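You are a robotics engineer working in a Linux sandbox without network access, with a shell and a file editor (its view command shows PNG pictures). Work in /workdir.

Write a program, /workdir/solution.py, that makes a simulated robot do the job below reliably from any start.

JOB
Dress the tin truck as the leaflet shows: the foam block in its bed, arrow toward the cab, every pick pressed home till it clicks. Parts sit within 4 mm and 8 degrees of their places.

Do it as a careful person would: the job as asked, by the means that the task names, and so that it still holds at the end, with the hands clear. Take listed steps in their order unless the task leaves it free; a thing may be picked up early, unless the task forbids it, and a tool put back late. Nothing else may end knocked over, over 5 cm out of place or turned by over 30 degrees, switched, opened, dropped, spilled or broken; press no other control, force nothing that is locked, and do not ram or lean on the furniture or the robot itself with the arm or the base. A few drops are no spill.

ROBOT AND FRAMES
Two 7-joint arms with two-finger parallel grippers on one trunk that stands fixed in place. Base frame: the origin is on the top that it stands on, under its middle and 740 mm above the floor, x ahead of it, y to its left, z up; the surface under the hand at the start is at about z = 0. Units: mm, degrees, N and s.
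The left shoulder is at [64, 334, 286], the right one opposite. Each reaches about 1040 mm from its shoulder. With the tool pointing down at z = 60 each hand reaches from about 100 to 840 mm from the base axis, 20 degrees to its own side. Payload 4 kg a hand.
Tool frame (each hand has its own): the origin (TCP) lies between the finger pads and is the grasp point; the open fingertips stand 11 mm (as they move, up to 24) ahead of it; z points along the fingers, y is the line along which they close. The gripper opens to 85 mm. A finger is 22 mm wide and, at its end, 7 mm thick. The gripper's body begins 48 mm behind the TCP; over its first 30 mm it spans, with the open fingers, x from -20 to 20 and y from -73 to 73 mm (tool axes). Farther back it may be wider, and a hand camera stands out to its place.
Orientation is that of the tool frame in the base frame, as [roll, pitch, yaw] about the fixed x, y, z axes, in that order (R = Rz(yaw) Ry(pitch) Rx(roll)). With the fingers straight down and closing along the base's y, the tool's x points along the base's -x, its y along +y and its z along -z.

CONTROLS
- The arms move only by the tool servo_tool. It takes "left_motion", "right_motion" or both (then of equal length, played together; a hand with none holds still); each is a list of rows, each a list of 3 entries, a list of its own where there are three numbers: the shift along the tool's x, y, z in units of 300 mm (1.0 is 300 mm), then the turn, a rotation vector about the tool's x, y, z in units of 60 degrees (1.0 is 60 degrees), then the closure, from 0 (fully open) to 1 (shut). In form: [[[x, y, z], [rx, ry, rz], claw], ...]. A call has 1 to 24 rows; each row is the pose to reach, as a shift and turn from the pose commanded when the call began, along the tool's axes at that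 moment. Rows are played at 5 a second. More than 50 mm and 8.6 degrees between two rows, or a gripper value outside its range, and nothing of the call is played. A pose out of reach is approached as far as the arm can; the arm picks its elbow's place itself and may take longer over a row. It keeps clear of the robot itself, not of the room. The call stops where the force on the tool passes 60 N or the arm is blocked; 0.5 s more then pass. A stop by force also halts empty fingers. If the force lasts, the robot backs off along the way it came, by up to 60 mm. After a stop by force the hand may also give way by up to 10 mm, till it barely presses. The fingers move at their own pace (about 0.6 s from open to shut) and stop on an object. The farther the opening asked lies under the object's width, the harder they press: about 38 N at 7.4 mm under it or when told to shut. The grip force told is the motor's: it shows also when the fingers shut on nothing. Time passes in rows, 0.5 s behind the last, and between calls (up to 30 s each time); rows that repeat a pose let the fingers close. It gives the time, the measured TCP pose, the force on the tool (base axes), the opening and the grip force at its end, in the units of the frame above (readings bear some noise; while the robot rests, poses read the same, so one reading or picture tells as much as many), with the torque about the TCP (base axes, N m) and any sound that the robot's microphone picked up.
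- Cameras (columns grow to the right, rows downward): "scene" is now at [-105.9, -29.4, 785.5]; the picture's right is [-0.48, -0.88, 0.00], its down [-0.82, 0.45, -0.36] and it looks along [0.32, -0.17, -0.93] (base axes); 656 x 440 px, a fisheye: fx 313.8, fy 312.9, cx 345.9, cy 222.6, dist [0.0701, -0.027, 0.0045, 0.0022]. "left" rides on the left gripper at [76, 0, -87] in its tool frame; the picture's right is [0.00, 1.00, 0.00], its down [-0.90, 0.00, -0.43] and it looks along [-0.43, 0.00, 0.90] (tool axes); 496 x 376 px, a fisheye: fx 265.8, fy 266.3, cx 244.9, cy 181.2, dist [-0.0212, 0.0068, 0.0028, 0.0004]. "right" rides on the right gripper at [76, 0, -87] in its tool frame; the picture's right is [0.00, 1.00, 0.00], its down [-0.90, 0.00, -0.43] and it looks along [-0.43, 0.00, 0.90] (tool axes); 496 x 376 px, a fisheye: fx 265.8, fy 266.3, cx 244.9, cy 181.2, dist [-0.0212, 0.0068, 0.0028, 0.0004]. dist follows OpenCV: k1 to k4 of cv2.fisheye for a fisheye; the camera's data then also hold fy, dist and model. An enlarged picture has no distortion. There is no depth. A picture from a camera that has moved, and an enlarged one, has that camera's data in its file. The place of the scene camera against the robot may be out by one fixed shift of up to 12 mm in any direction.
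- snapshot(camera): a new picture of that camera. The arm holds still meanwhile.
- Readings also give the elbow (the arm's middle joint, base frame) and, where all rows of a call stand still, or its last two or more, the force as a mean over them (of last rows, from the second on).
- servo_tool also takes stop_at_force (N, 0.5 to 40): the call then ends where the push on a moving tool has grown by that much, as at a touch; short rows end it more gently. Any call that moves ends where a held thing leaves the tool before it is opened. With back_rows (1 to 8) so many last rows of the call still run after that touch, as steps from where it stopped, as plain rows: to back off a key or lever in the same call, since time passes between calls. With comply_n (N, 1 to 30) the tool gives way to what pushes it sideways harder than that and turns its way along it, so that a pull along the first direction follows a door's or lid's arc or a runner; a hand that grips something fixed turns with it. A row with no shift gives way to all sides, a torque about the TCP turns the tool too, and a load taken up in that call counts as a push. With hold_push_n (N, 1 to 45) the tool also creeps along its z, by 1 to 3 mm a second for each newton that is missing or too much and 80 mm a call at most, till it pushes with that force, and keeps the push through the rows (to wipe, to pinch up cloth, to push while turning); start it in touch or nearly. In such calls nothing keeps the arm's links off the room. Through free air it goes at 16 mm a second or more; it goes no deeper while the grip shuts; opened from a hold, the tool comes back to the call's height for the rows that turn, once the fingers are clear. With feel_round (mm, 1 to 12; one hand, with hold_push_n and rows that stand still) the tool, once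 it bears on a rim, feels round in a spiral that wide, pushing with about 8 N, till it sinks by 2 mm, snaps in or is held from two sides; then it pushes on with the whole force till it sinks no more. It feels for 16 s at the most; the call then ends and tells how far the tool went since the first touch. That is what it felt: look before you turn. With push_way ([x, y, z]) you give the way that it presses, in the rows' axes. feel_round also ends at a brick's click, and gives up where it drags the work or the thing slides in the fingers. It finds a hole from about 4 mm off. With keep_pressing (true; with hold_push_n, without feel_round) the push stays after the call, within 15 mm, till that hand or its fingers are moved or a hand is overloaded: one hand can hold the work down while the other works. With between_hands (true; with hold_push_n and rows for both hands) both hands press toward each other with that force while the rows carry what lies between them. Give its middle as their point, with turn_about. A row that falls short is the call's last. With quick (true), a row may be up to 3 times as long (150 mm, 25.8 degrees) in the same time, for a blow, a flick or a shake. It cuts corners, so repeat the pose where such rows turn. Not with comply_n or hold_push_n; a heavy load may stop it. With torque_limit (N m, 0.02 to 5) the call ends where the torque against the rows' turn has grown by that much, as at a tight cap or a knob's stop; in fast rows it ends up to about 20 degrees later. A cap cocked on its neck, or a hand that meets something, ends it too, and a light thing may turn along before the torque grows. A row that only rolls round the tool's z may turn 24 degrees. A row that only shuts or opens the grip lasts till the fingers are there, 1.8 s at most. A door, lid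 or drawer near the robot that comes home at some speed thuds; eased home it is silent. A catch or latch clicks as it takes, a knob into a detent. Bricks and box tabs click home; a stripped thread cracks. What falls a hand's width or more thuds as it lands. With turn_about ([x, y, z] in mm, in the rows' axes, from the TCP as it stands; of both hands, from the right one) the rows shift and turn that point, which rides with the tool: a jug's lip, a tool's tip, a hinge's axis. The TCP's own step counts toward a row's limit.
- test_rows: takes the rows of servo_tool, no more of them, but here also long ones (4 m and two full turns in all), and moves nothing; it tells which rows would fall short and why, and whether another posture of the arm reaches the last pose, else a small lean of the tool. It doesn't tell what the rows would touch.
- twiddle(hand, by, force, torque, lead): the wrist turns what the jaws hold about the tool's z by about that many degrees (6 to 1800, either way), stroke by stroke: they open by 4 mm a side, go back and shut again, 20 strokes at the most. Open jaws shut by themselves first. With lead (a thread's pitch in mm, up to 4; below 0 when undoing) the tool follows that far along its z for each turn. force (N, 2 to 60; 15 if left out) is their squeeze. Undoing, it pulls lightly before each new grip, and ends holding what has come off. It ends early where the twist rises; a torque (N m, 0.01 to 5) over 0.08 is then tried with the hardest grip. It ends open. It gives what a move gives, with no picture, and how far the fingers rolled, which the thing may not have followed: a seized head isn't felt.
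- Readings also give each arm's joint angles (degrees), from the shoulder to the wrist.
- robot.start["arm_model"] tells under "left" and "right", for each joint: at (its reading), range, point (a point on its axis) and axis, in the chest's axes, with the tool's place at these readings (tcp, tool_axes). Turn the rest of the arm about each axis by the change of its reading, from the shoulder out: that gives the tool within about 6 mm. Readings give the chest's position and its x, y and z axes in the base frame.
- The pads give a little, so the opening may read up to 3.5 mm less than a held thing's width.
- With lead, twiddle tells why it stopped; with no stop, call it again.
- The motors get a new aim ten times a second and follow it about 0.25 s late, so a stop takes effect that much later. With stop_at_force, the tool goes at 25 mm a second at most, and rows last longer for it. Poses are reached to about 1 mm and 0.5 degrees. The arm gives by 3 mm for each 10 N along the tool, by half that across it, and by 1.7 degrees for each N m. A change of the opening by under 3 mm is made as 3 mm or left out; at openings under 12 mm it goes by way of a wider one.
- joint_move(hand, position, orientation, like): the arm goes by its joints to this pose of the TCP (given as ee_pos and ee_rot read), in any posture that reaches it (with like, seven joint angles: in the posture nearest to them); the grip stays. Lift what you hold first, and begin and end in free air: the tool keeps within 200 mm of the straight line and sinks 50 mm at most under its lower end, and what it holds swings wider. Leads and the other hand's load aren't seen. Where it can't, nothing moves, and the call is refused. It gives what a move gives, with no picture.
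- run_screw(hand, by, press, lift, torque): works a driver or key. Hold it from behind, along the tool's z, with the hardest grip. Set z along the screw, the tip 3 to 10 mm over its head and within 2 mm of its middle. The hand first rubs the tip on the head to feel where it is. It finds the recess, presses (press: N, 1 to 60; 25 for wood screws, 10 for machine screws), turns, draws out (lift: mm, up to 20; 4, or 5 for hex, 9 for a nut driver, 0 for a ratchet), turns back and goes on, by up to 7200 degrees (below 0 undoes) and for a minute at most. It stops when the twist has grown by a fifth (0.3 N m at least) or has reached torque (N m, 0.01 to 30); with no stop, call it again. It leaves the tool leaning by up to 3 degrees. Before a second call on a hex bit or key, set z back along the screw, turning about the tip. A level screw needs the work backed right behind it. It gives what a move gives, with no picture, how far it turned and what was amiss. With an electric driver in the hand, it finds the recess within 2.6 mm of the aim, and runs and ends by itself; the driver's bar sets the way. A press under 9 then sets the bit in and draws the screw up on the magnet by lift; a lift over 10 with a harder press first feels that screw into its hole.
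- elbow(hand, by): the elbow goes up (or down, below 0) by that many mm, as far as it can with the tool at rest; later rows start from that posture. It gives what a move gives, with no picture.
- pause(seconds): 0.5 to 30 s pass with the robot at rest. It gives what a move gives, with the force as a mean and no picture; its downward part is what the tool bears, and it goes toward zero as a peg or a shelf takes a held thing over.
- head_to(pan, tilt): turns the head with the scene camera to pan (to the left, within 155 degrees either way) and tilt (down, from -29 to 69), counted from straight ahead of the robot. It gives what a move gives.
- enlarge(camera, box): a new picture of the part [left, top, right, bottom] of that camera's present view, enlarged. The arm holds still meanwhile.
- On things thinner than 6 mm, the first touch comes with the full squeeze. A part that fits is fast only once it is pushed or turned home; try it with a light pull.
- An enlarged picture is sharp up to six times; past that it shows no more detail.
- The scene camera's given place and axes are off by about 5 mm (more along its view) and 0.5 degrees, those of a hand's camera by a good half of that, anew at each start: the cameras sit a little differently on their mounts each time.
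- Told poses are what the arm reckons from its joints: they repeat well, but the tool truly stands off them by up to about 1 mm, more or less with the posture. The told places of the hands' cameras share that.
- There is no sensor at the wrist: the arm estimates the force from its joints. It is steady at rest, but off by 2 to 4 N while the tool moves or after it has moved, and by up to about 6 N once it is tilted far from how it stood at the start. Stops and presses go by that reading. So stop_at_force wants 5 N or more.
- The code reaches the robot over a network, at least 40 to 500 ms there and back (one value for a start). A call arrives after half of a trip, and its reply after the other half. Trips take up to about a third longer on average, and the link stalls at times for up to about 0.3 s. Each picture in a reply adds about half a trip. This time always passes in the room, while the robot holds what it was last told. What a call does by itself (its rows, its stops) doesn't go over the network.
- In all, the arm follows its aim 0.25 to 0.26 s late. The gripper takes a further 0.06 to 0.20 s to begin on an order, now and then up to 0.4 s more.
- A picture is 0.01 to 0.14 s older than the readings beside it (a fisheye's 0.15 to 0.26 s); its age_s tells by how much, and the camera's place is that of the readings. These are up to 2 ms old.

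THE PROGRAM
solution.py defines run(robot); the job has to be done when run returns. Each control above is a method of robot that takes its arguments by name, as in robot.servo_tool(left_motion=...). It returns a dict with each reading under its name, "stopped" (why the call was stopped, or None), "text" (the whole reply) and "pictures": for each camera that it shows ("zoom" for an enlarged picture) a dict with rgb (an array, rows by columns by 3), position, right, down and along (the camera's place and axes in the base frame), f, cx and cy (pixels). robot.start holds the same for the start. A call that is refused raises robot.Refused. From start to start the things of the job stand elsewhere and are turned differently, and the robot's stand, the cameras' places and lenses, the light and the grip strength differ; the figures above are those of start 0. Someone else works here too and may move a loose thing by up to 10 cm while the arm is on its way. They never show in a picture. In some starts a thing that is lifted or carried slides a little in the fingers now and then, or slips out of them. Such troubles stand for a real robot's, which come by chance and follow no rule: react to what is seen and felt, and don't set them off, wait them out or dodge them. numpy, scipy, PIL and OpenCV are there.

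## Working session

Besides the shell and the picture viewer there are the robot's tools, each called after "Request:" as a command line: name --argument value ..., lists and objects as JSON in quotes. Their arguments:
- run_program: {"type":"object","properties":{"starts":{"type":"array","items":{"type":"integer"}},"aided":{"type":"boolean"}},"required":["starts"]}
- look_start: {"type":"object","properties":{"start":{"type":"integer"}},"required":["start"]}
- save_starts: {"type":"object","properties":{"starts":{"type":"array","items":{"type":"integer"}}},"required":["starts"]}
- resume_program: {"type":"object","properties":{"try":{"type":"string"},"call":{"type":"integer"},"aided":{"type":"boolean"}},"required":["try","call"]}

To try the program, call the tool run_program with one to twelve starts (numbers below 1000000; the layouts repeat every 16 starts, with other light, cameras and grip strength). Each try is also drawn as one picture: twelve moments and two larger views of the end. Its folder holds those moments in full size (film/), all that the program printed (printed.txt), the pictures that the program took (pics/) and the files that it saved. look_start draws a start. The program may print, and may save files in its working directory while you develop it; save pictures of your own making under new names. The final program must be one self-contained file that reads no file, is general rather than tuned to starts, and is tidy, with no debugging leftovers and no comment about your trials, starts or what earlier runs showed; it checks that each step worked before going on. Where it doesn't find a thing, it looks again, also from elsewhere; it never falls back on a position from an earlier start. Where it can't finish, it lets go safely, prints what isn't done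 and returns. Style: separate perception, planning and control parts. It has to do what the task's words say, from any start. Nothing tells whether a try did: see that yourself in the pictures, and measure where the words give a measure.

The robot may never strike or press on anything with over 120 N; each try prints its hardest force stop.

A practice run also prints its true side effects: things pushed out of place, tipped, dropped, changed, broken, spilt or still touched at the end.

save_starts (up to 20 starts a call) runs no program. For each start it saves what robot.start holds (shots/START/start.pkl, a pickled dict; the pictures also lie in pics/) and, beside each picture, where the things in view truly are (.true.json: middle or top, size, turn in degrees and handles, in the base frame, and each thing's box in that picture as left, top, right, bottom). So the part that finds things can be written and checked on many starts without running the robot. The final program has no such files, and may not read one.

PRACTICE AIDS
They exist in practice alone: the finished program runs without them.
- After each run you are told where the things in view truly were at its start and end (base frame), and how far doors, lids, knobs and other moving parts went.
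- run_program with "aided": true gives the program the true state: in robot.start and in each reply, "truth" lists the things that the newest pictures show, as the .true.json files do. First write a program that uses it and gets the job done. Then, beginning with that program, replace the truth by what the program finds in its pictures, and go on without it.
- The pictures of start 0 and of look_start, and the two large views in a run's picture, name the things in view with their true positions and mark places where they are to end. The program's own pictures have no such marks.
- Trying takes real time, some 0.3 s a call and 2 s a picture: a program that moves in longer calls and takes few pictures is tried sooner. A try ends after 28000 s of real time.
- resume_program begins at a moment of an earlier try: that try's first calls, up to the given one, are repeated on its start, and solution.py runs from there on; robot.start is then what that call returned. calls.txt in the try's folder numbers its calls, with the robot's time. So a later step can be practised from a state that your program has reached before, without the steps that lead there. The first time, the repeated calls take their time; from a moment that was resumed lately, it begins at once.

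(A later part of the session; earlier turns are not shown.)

View /workdir/tmp/sc0.png

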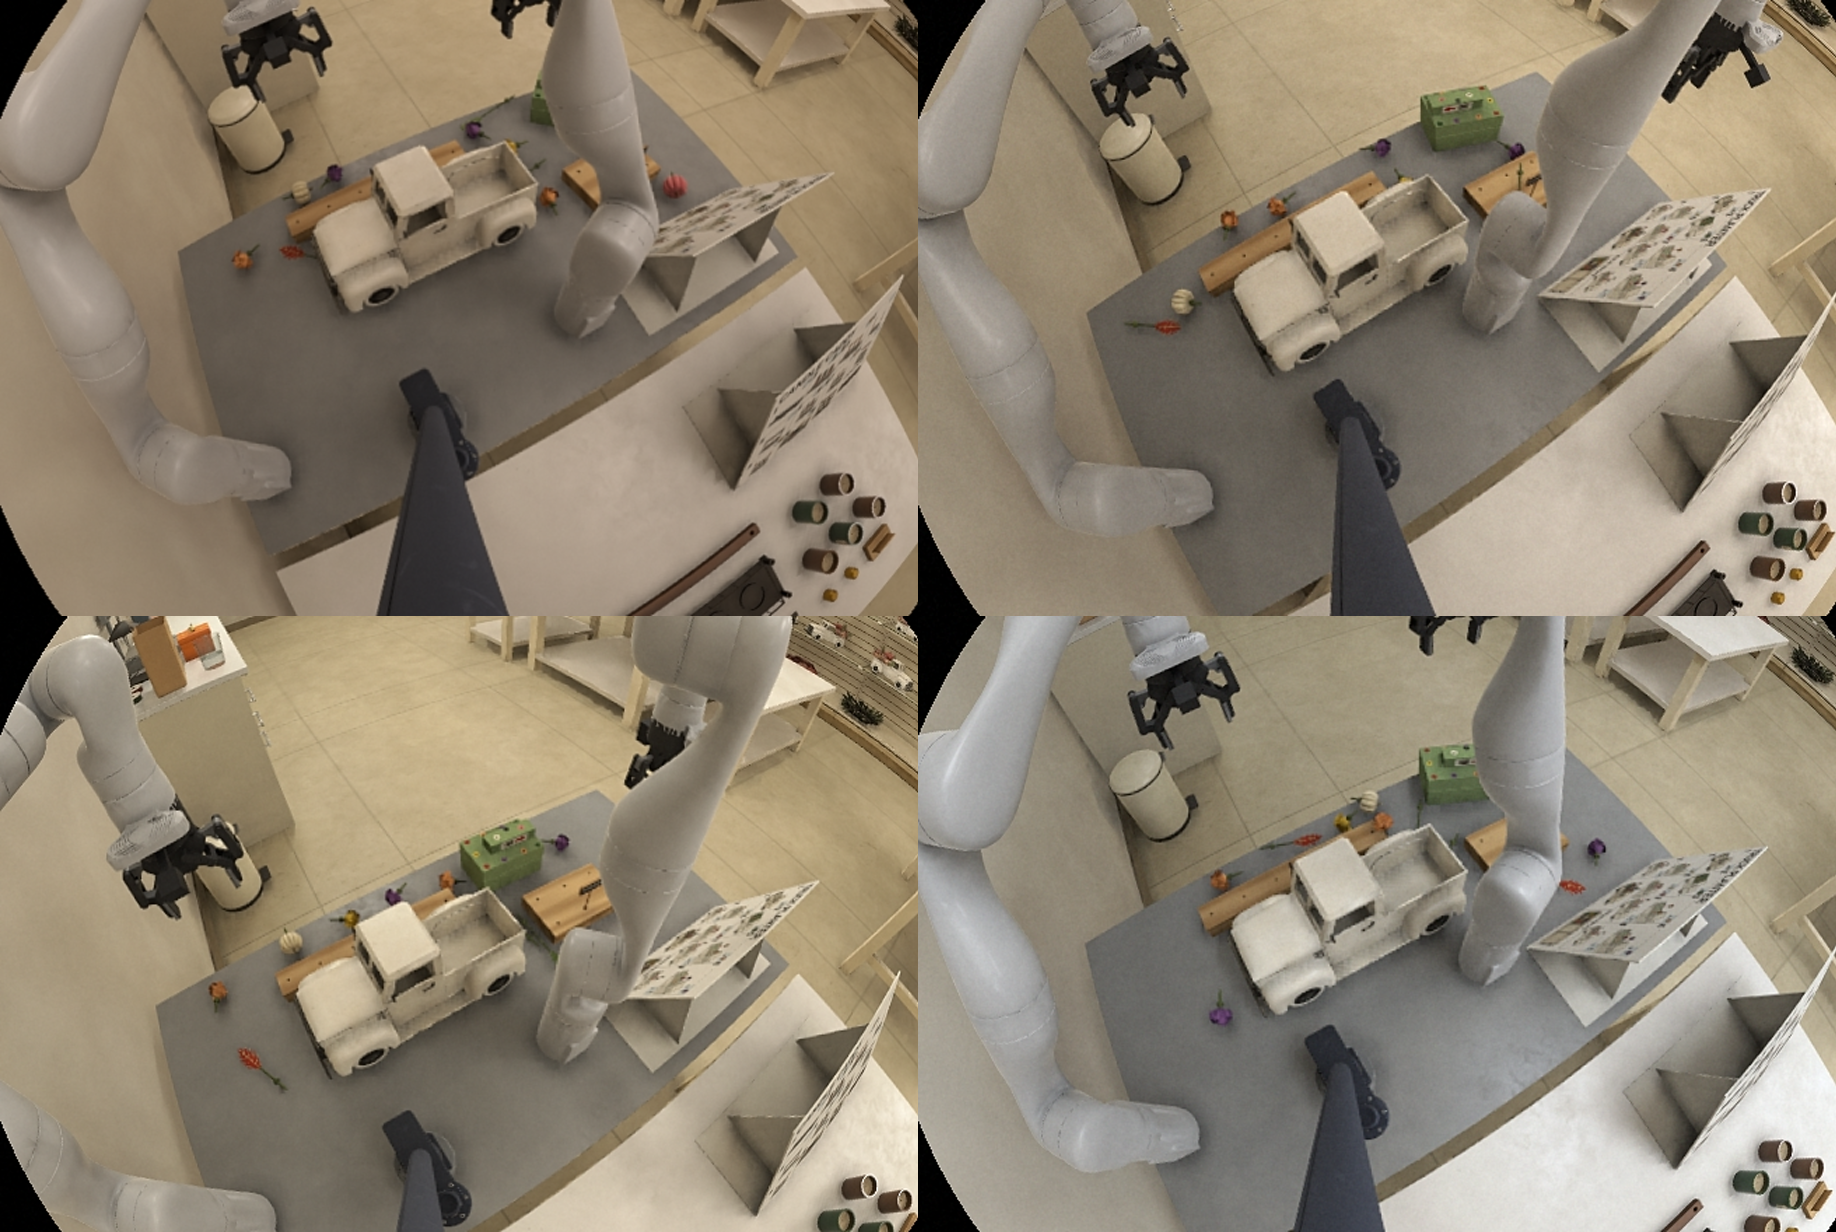

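View /workdir/runs/002_start1/pics/000_scene.png

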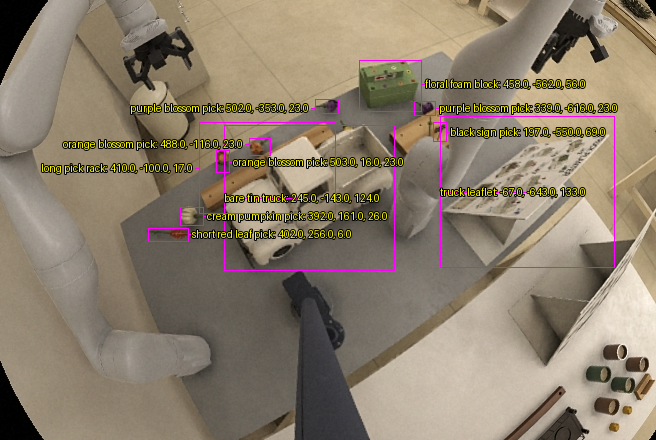

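```bash
cd /workdir; python3 -c "
import cv2,numpy as np
rows=[]
for r in range(4):
    rows.append(np.hstack([cv2.imread(f'shots/{r*4+c}/pics/000_right.png') for c in range(4)]))
cv2.imwrite(f'tmp/r.png',np.vstack(rows))
rows=[]
for r in range(4):
    rows.append(np.hstack([cv2.imread(f'shots/{r*3+c+4}/pics/000_scene.png')[:330] for c in range(3)]))
cv2.imwrite(f'tmp/s.png',np.vstack(rows))
"
```

```text
(no output)
```

View /workdir/tmp/r.png

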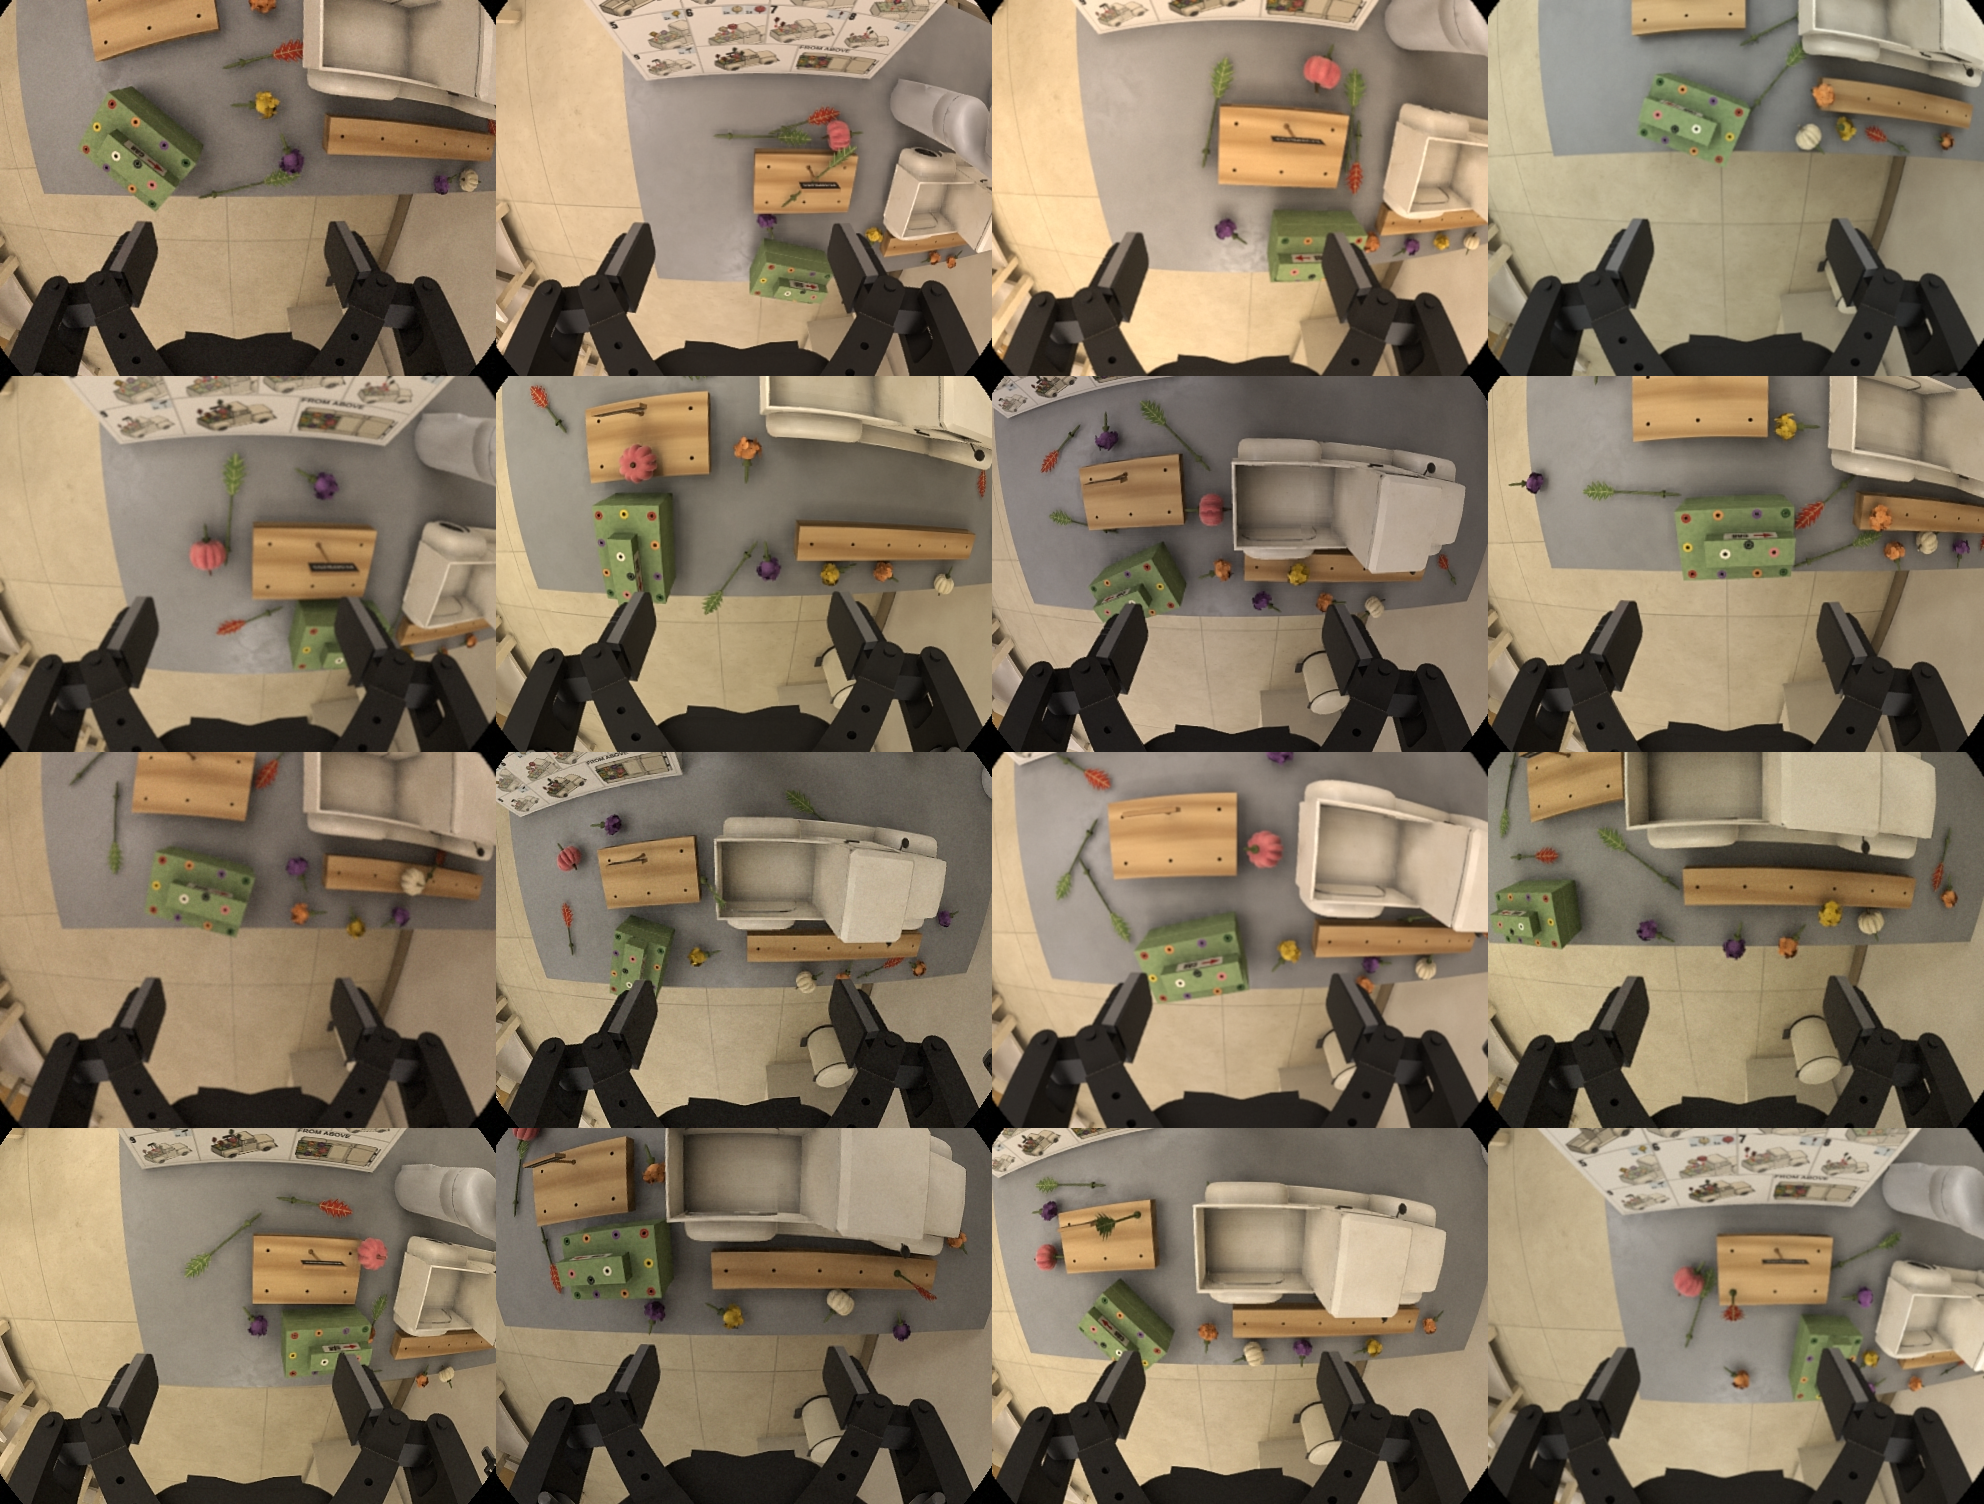

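View /workdir/tmp/s.png

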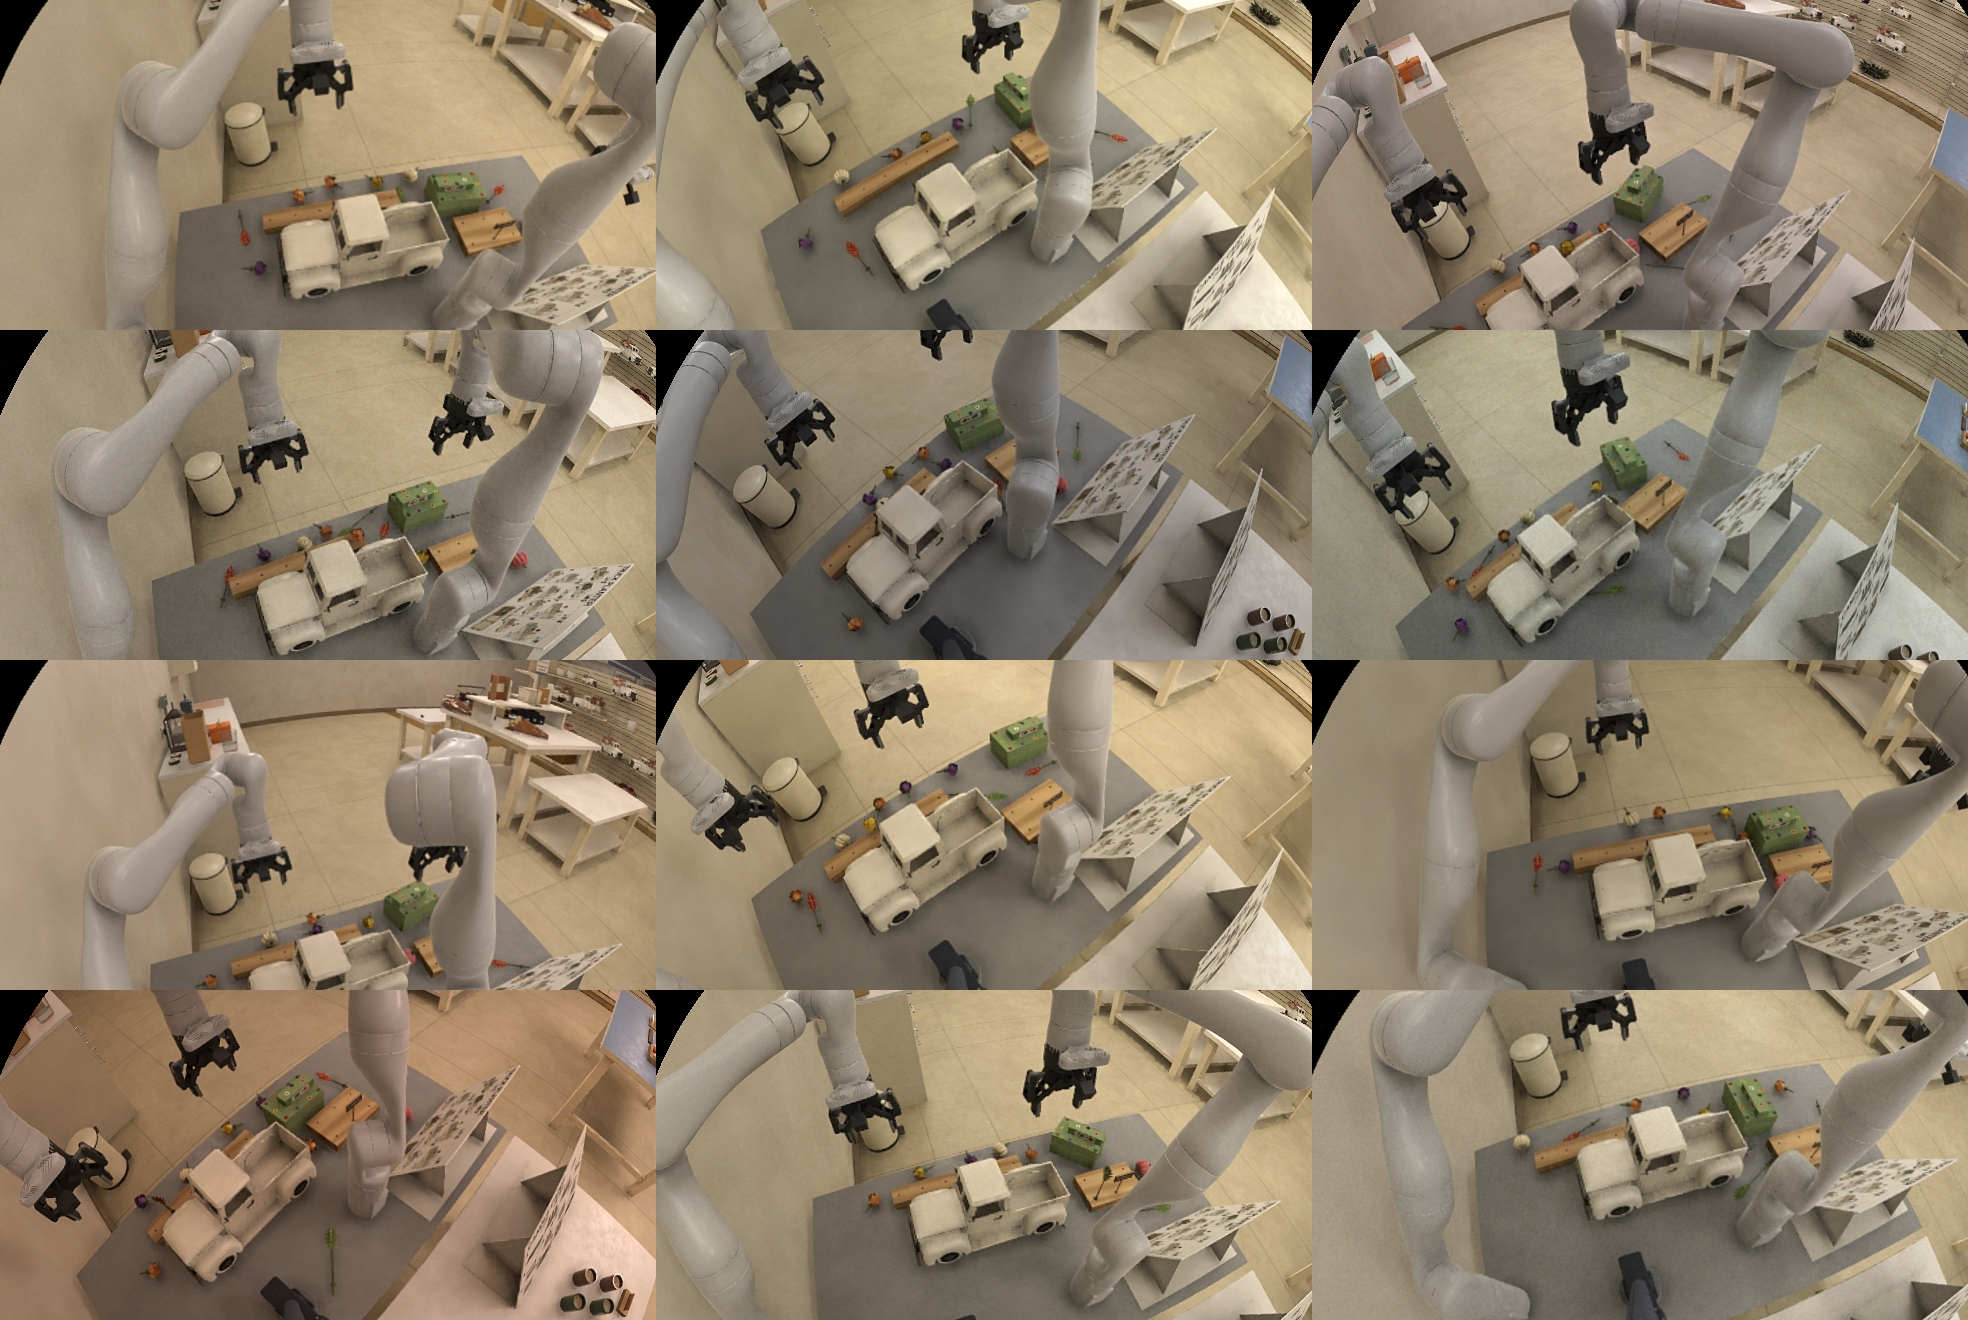

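```bash
cd /workdir; mkdir -p dev; cat > dev/base.py <<'EOF'
import numpy as np, cv2, time, pickle
from scipy.spatial.transform import Rotation as Rot

def rpy2R(r): return Rot.from_euler('xyz', r, degrees=True).as_matrix()
def R2rpy(R): return Rot.from_matrix(R).as_euler('xyz', degrees=True)
def rot(axis, deg):
    axis=np.asarray(axis,float); return Rot.from_rotvec(axis/np.linalg.norm(axis)*np.radians(deg)).as_matrix()
DOWN=rpy2R([180,0,180])
class Ctl:
    def __init__(s, robot):
        s.r=robot; s.last=robot.start
        s.claw={h:max(0.,min(1.,1-robot.start[h+'_finger_gap']/85.)) for h in ('left','right')}
    def pose(s,h): return np.array(s.last[h+'_ee_pos'],float), rpy2R(s.last[h+'_ee_rot'])
    def rows(s,h,p,R,step=45,ang=8,claw=None):
        p0,R0=s.pose(h)
        d=R0.T@(np.asarray(p,float)-p0); rv=Rot.from_matrix(R0.T@R).as_rotvec(degrees=True)
        n=int(max(1,np.ceil(np.linalg.norm(d)/step),np.ceil(np.linalg.norm(rv)/ang)))
        c=s.claw[h] if claw is None else claw
        return [[list(d*k/n/300),list(rv*k/n/60),c] for k in range(1,n+1)]
    def move(s,h,p,R,step=45,ang=8,**kw):
        for _ in range(6):
            rows=s.rows(h,p,R,step,ang)
            s.last=s.r.servo_tool(**{h+'_motion':rows[:24]},**kw)
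            if s.last['stopped']: print('stopped',s.last['stopped']); break
            if len(rows)<=24: break
        p1,R1=s.pose(h)
        print('move',h,np.round(p),'err',np.round(p1-p,1),round(Rot.from_matrix(R1.T@R).magnitude()*57.3,1),s.last[h+'_joint angles'])
        return s.last
    def grip(s,h,gap):
        s.claw[h]=float(np.clip(1-gap/85.,0,1))
        s.last=s.r.servo_tool(**{h+'_motion':[[[0,0,0],[0,0,0],s.claw[h]]]*2})
        return s.last
EOF
cat > dev/e1.py <<'EOF'
def run(robot):
    c=Ctl(robot)
    t=time.time()
    r=c.move('right',[300,-640,350],DOWN)
    print(r['text'], list(r.keys()), list(r.get('pictures',{}).keys()))
    R=rot([0,1,0],40)@rot([0,0,1],90)@DOWN
    c.move('right',[300,-640,350],rot([0,0,1],90)@DOWN)
    R=rot([0,1,0],35)@rot([0,0,1],179)@DOWN
    c.move('right',[300,-640,350],rot([0,0,1],179)@DOWN)
    c.move('right',[190,-640,230],R)
    r=robot.snapshot(camera='right')
    print(r['text'], list(r.keys()))
    for (l,t_) in [(40,0),(170,0),(300,0),(40,90),(170,90),(300,90),(40,180),(170,180),(300,180)]:
        r=robot.enlarge(camera='right',box=[l,t_,l+160,t_+120])
    print(r['text'], {k:(v if k!='rgb' else v.shape) for k,v in r['pictures']['zoom'].items()})
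EOF
cat dev/base.py dev/e1.py > solution.py
```

```text
(no output)
```

Request:
run_program --starts '[2]' --aided true

```text
start 2: the program ran to its end; ended at 13 s after 14 calls; force stops 0; side effects: none; picture: runs/003_start2/film.png
truly, at the start (base frame, mm): bare tin truck middle [295.0, -143.0, 124.0], turned 90.0 degrees; floral foam block middle [476.0, -478.0, 56.0], turned -93.0 degrees; orange blossom pick middle [491.0, -356.0, 16.0], turned -69.0 degrees; orange blossom pick middle [498.0, 234.0, 23.0], turned 160.0 degrees; purple blossom pick middle [462.0, -629.0, 23.0], turned 49.0 degrees; purple blossom pick middle [528.0, -230.0, 23.0], turned -63.0 degrees; yellow blossom pick middle [529.0, -92.0, 23.0], turned 59.0 degrees; short red leaf pick middle [314.0, -408.0, 6.0], turned 97.0 degrees; short red leaf pick middle [307.0, 195.0, 6.0], turned 117.0 degrees; tall green leaf pick middle [243.0, -659.0, 6.0], turned -103.0 degrees; tall green leaf pick middle [249.0, -429.0, 6.0], turned 91.0 degrees; pink pumpkin pick middle [161.0, -493.0, 27.0], turned 77.0 degrees; cream pumpkin pick middle [544.0, 35.0, 26.0], turned -180.0 degrees; black sign pick middle [255.0, -549.0, 69.0], turned 88.0 degrees; square pick rack middle [292.0, -550.0, 17.0], turned 88.0 degrees; truck leaflet middle [-4.0, -640.0, 133.0], turned 90.0 degrees
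truly, at the end (base frame, mm): bare tin truck middle [295.0, -143.0, 124.0], turned 90.0 degrees; floral foam block middle [476.0, -478.0, 56.0], turned -93.0 degrees; orange blossom pick middle [491.0, -356.0, 16.0], turned -69.0 degrees; orange blossom pick middle [498.0, 234.0, 23.0], turned 160.0 degrees; purple blossom pick middle [462.0, -629.0, 23.0], turned 49.0 degrees; purple blossom pick middle [528.0, -230.0, 23.0], turned -63.0 degrees; yellow blossom pick middle [529.0, -92.0, 23.0], turned 59.0 degrees; short red leaf pick middle [314.0, -408.0, 6.0], turned 97.0 degrees; short red leaf pick middle [307.0, 195.0, 6.0], turned 117.0 degrees; tall green leaf pick middle [243.0, -659.0, 6.0], turned -103.0 degrees; tall green leaf pick middle [249.0, -429.0, 6.0], turned 91.0 degrees; pink pumpkin pick middle [161.0, -493.0, 27.0], turned 77.0 degrees; cream pumpkin pick middle [544.0, 35.0, 26.0], turned -180.0 degrees; black sign pick middle [255.0, -549.0, 69.0], turned 88.0 degrees; truck leaflet middle [-4.0, -640.0, 133.0], turned 90.0 degrees; square pick rack middle [292.0, -550.0, 17.0], turned 88.0 degrees
truly, parts that move: bare truck front wheels turns from 0 (shut) to 360 (open) degrees: 0 at the start, 0 to 0 on the way, 0 at the end
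move right [ 300 -640  350] err [-0.6 -0.3 -0.5] 0.1 [-45.1, 10.8, 9.3, 86.6, -1.7, 82.7, -125.6]
time_s: 1.8
left_ee_pos: [368.3, 76.7, 403.8]
left_ee_rot: [-179.9, 0.1, 179.9]
left_wrist_force: [0.3, -1.1, -0.1]
left_wrist_torque: [0.19, 0.04, 0.0]
left_finger_gap: 85.3
left_grasp_force: 0.0
left_joint angles: [28.2, 12.3, -14.5, 75.2, 3.1, 92.7, 137.8]
left_elbow: [140.0, 293.1, 696.8]
right_ee_pos: [299.4, -640.3, 349.5]
right_ee_rot: [180.0, 0.0, 179.9]
right_wrist_force: [0.0, 1.3, 0.4]
right_wrist_torque: [-0.02, -0.07, -0.09]
right_finger_gap: 85.3
right_grasp_force: 0.0
right_joint angles: [-45.1, 10.8, 9.3, 86.6, -1.7, 82.7, -125.6]
right_elbow: [112.2, -389.8, 699.0]
right joints allow a turn about the tool's z of: [50.0, -310.0]
chest position: [-0.0, -0.0, 285.8]
chest axes: [[1.0, 0.0, 0.0], [0.0, 1.0, 0.0], [0.0, 0.0, 1.0]]
head pan, tilt: [-32.8, 55.9] ['stopped', 'text', 'time_s', 'left_ee_pos', 'left_ee_rot', 'left_wrist_force', 'left_wrist_torque', 'left_finger_gap', 'left_grasp_force', 'left_joint angles', 'left_elbow', 'right_ee_pos', 'right_ee_rot', 'right_wrist_force', 'right_wrist_torque', 'right_finger_gap', 'right_grasp_force', 'right_joint angles', 'right_elbow', "right joints allow a turn about the tool's z of", 'chest position', 'chest axes', 'head pan, tilt', 'truth', 'pictures'] []
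move right [ 300 -640  350] err [0.2 0.4 0.7] 0.2 [-52.0, 10.9, 0.6, 86.2, -0.2, 82.9, -37.2]
move right [ 300 -640  350] err [ 0.7  0.  -0.3] 0.2 [-61.3, 11.4, -11.4, 86.0, 2.5, 82.6, 48.9]
move right [ 190 -640  230] err [-0.6  0.3  0.5] 0.3 [-51.9, 26.0, -9.2, 99.7, 27.1, 83.4, 31.6]
taken ['stopped', 'text', 'taken', 'truth', 'pictures']
1.91 times; it has an f, cx and cy of its own {'position': array([ 302. , -641.1,  257.8]), 'right': array([-0.013 , -0.9999,  0.0089]), 'down': array([-0.4911,  0.0141,  0.871 ]), 'along': array([-0.8711,  0.007 , -0.4912]), 'f': 508.7, 'cx': -107.3, 'cy': 83.1, 'age_s': 0.188, 'rgb': (496, 496, 3)}
```

```bash
cd /workdir; ls runs/003_start2 runs/003_start2/pics; cat runs/003_start2/calls.txt | cut -c1-200
```

```text
runs/003_start2:
calls.txt
film
film.png
pics
printed.txt
solution.py

runs/003_start2/pics:
000_left.json
000_left.png
000_right.json
000_right.png
000_scene.json
000_scene.png
006_right.json
006_right.png
007_zoom.json
007_zoom.png
009_zoom.json
009_zoom.png
010_zoom.json
010_zoom.png
011_zoom.json
011_zoom.png
012_zoom.json
012_zoom.png
013_zoom.json
013_zoom.png
014_zoom.json
014_zoom.png
015_zoom.json
015_zoom.png
016_zoom.json
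016_zoom.png
1 1.8 s servo_tool
2 5.6 s servo_tool
3 8.7 s servo_tool
4 10.4 s servo_tool
5 10.5 s snapshot
6 10.7 s enlarge
7 11.0 s enlarge
8 11.2 s enlarge
9 11.4 s enlarge
10 11.7 s enlarge
11 11.9 s enlarge
12 12.1 s enlarge
13 12.3 s enlarge
14 12.5 s enlarge
```

View /workdir/runs/003_start2/film.png

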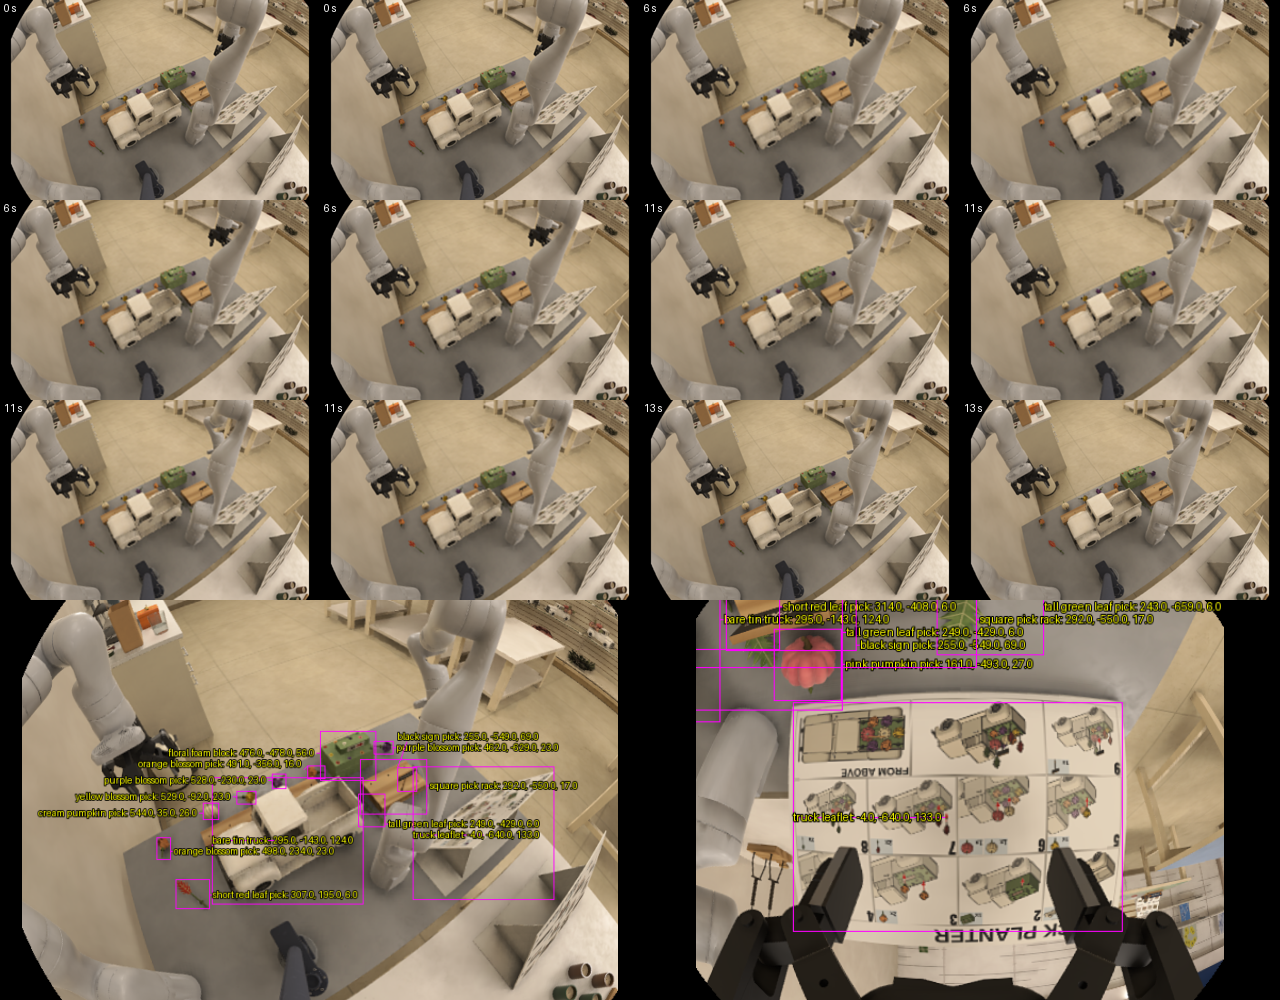

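```bash
cd /workdir; cat > dev/e1.py <<'EOF'
def run(robot):
    c=Ctl(robot)
    r=c.move('right',[300,-640,350],DOWN)
    c.move('right',[300,-640,350],rot([0,0,1],90)@DOWN)
    R=rot([0,1,0],52)@rot([0,0,1],179)@DOWN
    c.move('right',[300,-640,350],rot([0,0,1],179)@DOWN)
    c.move('right',[190,-640,290],R)
    r=robot.snapshot(camera='right')
    P=[]
    for t_ in (20,90,160):
      for l in (80,150,220,290,350):
        r=robot.enlarge(camera='right',box=[l,t_,l+76,t_+76])
        P.append(r['pictures']['zoom'])
    pickle.dump(P,open('leaf.pkl','wb'))
    print(r['text'])
EOF
cat dev/base.py dev/e1.py > solution.py
```

```text
(no output)
```

Request:
run_program --starts '[2]'

```text
start 2: the program ran to its end; ended at 14 s after 20 calls; force stops 0; side effects: none; picture: runs/004_start2/film.png
truly, at the start (base frame, mm): bare tin truck middle [295.0, -143.0, 124.0], turned 90.0 degrees; floral foam block middle [476.0, -478.0, 56.0], turned -93.0 degrees; orange blossom pick middle [491.0, -356.0, 16.0], turned -69.0 degrees; orange blossom pick middle [498.0, 234.0, 23.0], turned 160.0 degrees; purple blossom pick middle [462.0, -629.0, 23.0], turned 49.0 degrees; purple blossom pick middle [528.0, -230.0, 23.0], turned -63.0 degrees; yellow blossom pick middle [529.0, -92.0, 23.0], turned 59.0 degrees; short red leaf pick middle [314.0, -408.0, 6.0], turned 97.0 degrees; short red leaf pick middle [307.0, 195.0, 6.0], turned 117.0 degrees; tall green leaf pick middle [243.0, -659.0, 6.0], turned -103.0 degrees; tall green leaf pick middle [249.0, -429.0, 6.0], turned 91.0 degrees; pink pumpkin pick middle [161.0, -493.0, 27.0], turned 77.0 degrees; cream pumpkin pick middle [544.0, 35.0, 26.0], turned -180.0 degrees; black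 sign pick middle [255.0, -549.0, 69.0], turned 88.0 degrees; square pick rack middle [292.0, -550.0, 17.0], turned 88.0 degrees; truck leaflet middle [-4.0, -640.0, 133.0], turned 90.0 degrees
truly, at the end (base frame, mm): bare tin truck middle [295.0, -143.0, 124.0], turned 90.0 degrees; floral foam block middle [476.0, -478.0, 56.0], turned -93.0 degrees; orange blossom pick middle [491.0, -356.0, 16.0], turned -69.0 degrees; orange blossom pick middle [498.0, 234.0, 23.0], turned 160.0 degrees; purple blossom pick middle [462.0, -629.0, 23.0], turned 49.0 degrees; purple blossom pick middle [528.0, -230.0, 23.0], turned -63.0 degrees; yellow blossom pick middle [529.0, -92.0, 23.0], turned 59.0 degrees; short red leaf pick middle [314.0, -408.0, 6.0], turned 97.0 degrees; short red leaf pick middle [307.0, 195.0, 6.0], turned 117.0 degrees; tall green leaf pick middle [243.0, -659.0, 6.0], turned -103.0 degrees; tall green leaf pick middle [249.0, -429.0, 6.0], turned 91.0 degrees; pink pumpkin pick middle [161.0, -493.0, 27.0], turned 77.0 degrees; cream pumpkin pick middle [544.0, 35.0, 26.0], turned -180.0 degrees; black sign pick middle [255.0, -549.0, 69.0], turned 88.0 degrees; truck leaflet middle [-4.0, -640.0, 133.0], turned 90.0 degrees; square pick rack middle [292.0, -550.0, 17.0], turned 88.0 degrees
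truly, parts that move: bare truck front wheels turns from 0 (shut) to 360 (open) degrees: 0 at the start, 0 to 0 on the way, 0 at the end
move right [ 300 -640  350] err [-0.6 -0.3 -0.5] 0.1 [-45.1, 10.8, 9.3, 86.6, -1.7, 82.7, -125.6]
move right [ 300 -640  350] err [0.5 1.  0.4] 0.1 [-51.9, 10.9, 0.6, 86.3, -0.2, 82.8, -37.4]
move right [ 300 -640  350] err [ 0.  -0.4  0. ] 0.4 [-62.0, 11.5, -12.2, 85.9, 2.6, 82.7, 49.0]
move right [ 190 -640  290] err [0.4 0.7 0.3] 0.6 [-45.6, 31.7, -8.5, 89.8, 32.7, 103.3, 29.5]
4.48 times; it has an f, cx and cy of its own
```

```bash
cd /workdir; ls runs/004_start2; cat > dev/mos.py <<'EOF'
import pickle,numpy as np,cv2
P=pickle.load(open('runs/004_start2/leaf.pkl','rb'))
p=P[7]
print({k:v for k,v in p.items() if k!='rgb'})
# leaflet plane
n=np.array([0.9,0,0.44]); n/=np.linalg.norm(n); o=np.array([25,-640,133.])
u=np.array([0,1.,0]); v=np.cross(u,n); v*= -np.sign(v[2])
S=5
U,V=np.meshgrid(np.arange(-230,230,1/S),np.arange(-170,170,1/S))
X=o+U[...,None]*u+V[...,None]*v
out=np.zeros(U.shape+(3,),np.uint8); best=np.full(U.shape,1e9)
for p in P:
    d=X-p['position']; z=d@p['along']; x=(d@p['right'])/z*p['f']+p['cx']; y=(d@p['down'])/z*p['f']+p['cy']
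    h,w=p['rgb'].shape[:2]
    m=np.maximum(abs(x-w/2)/(w/2),abs(y-h/2)/(h/2))
    im=cv2.remap(p['rgb'],x.astype('f4'),y.astype('f4'),cv2.INTER_CUBIC)
    k=(m<best)&(m<1); out[k]=im[k]; best[k]=m[k]
cv2.imwrite('tmp/leaflet.png',out[...,::-1])
EOF
python3 dev/mos.py
```

```text
calls.txt
film
film.png
leaf.pkl
pics
printed.txt
solution.py
{'position': array([ 305.5, -641.8,  284.1]), 'right': array([-0.0194, -0.9998,  0.0103]), 'down': array([-0.2215,  0.0144,  0.9751]), 'along': array([-0.975 ,  0.0165, -0.2217]), 'f': 1624.7, 'cx': 162.3, 'cy': 588.6, 'age_s': 0.189}
```

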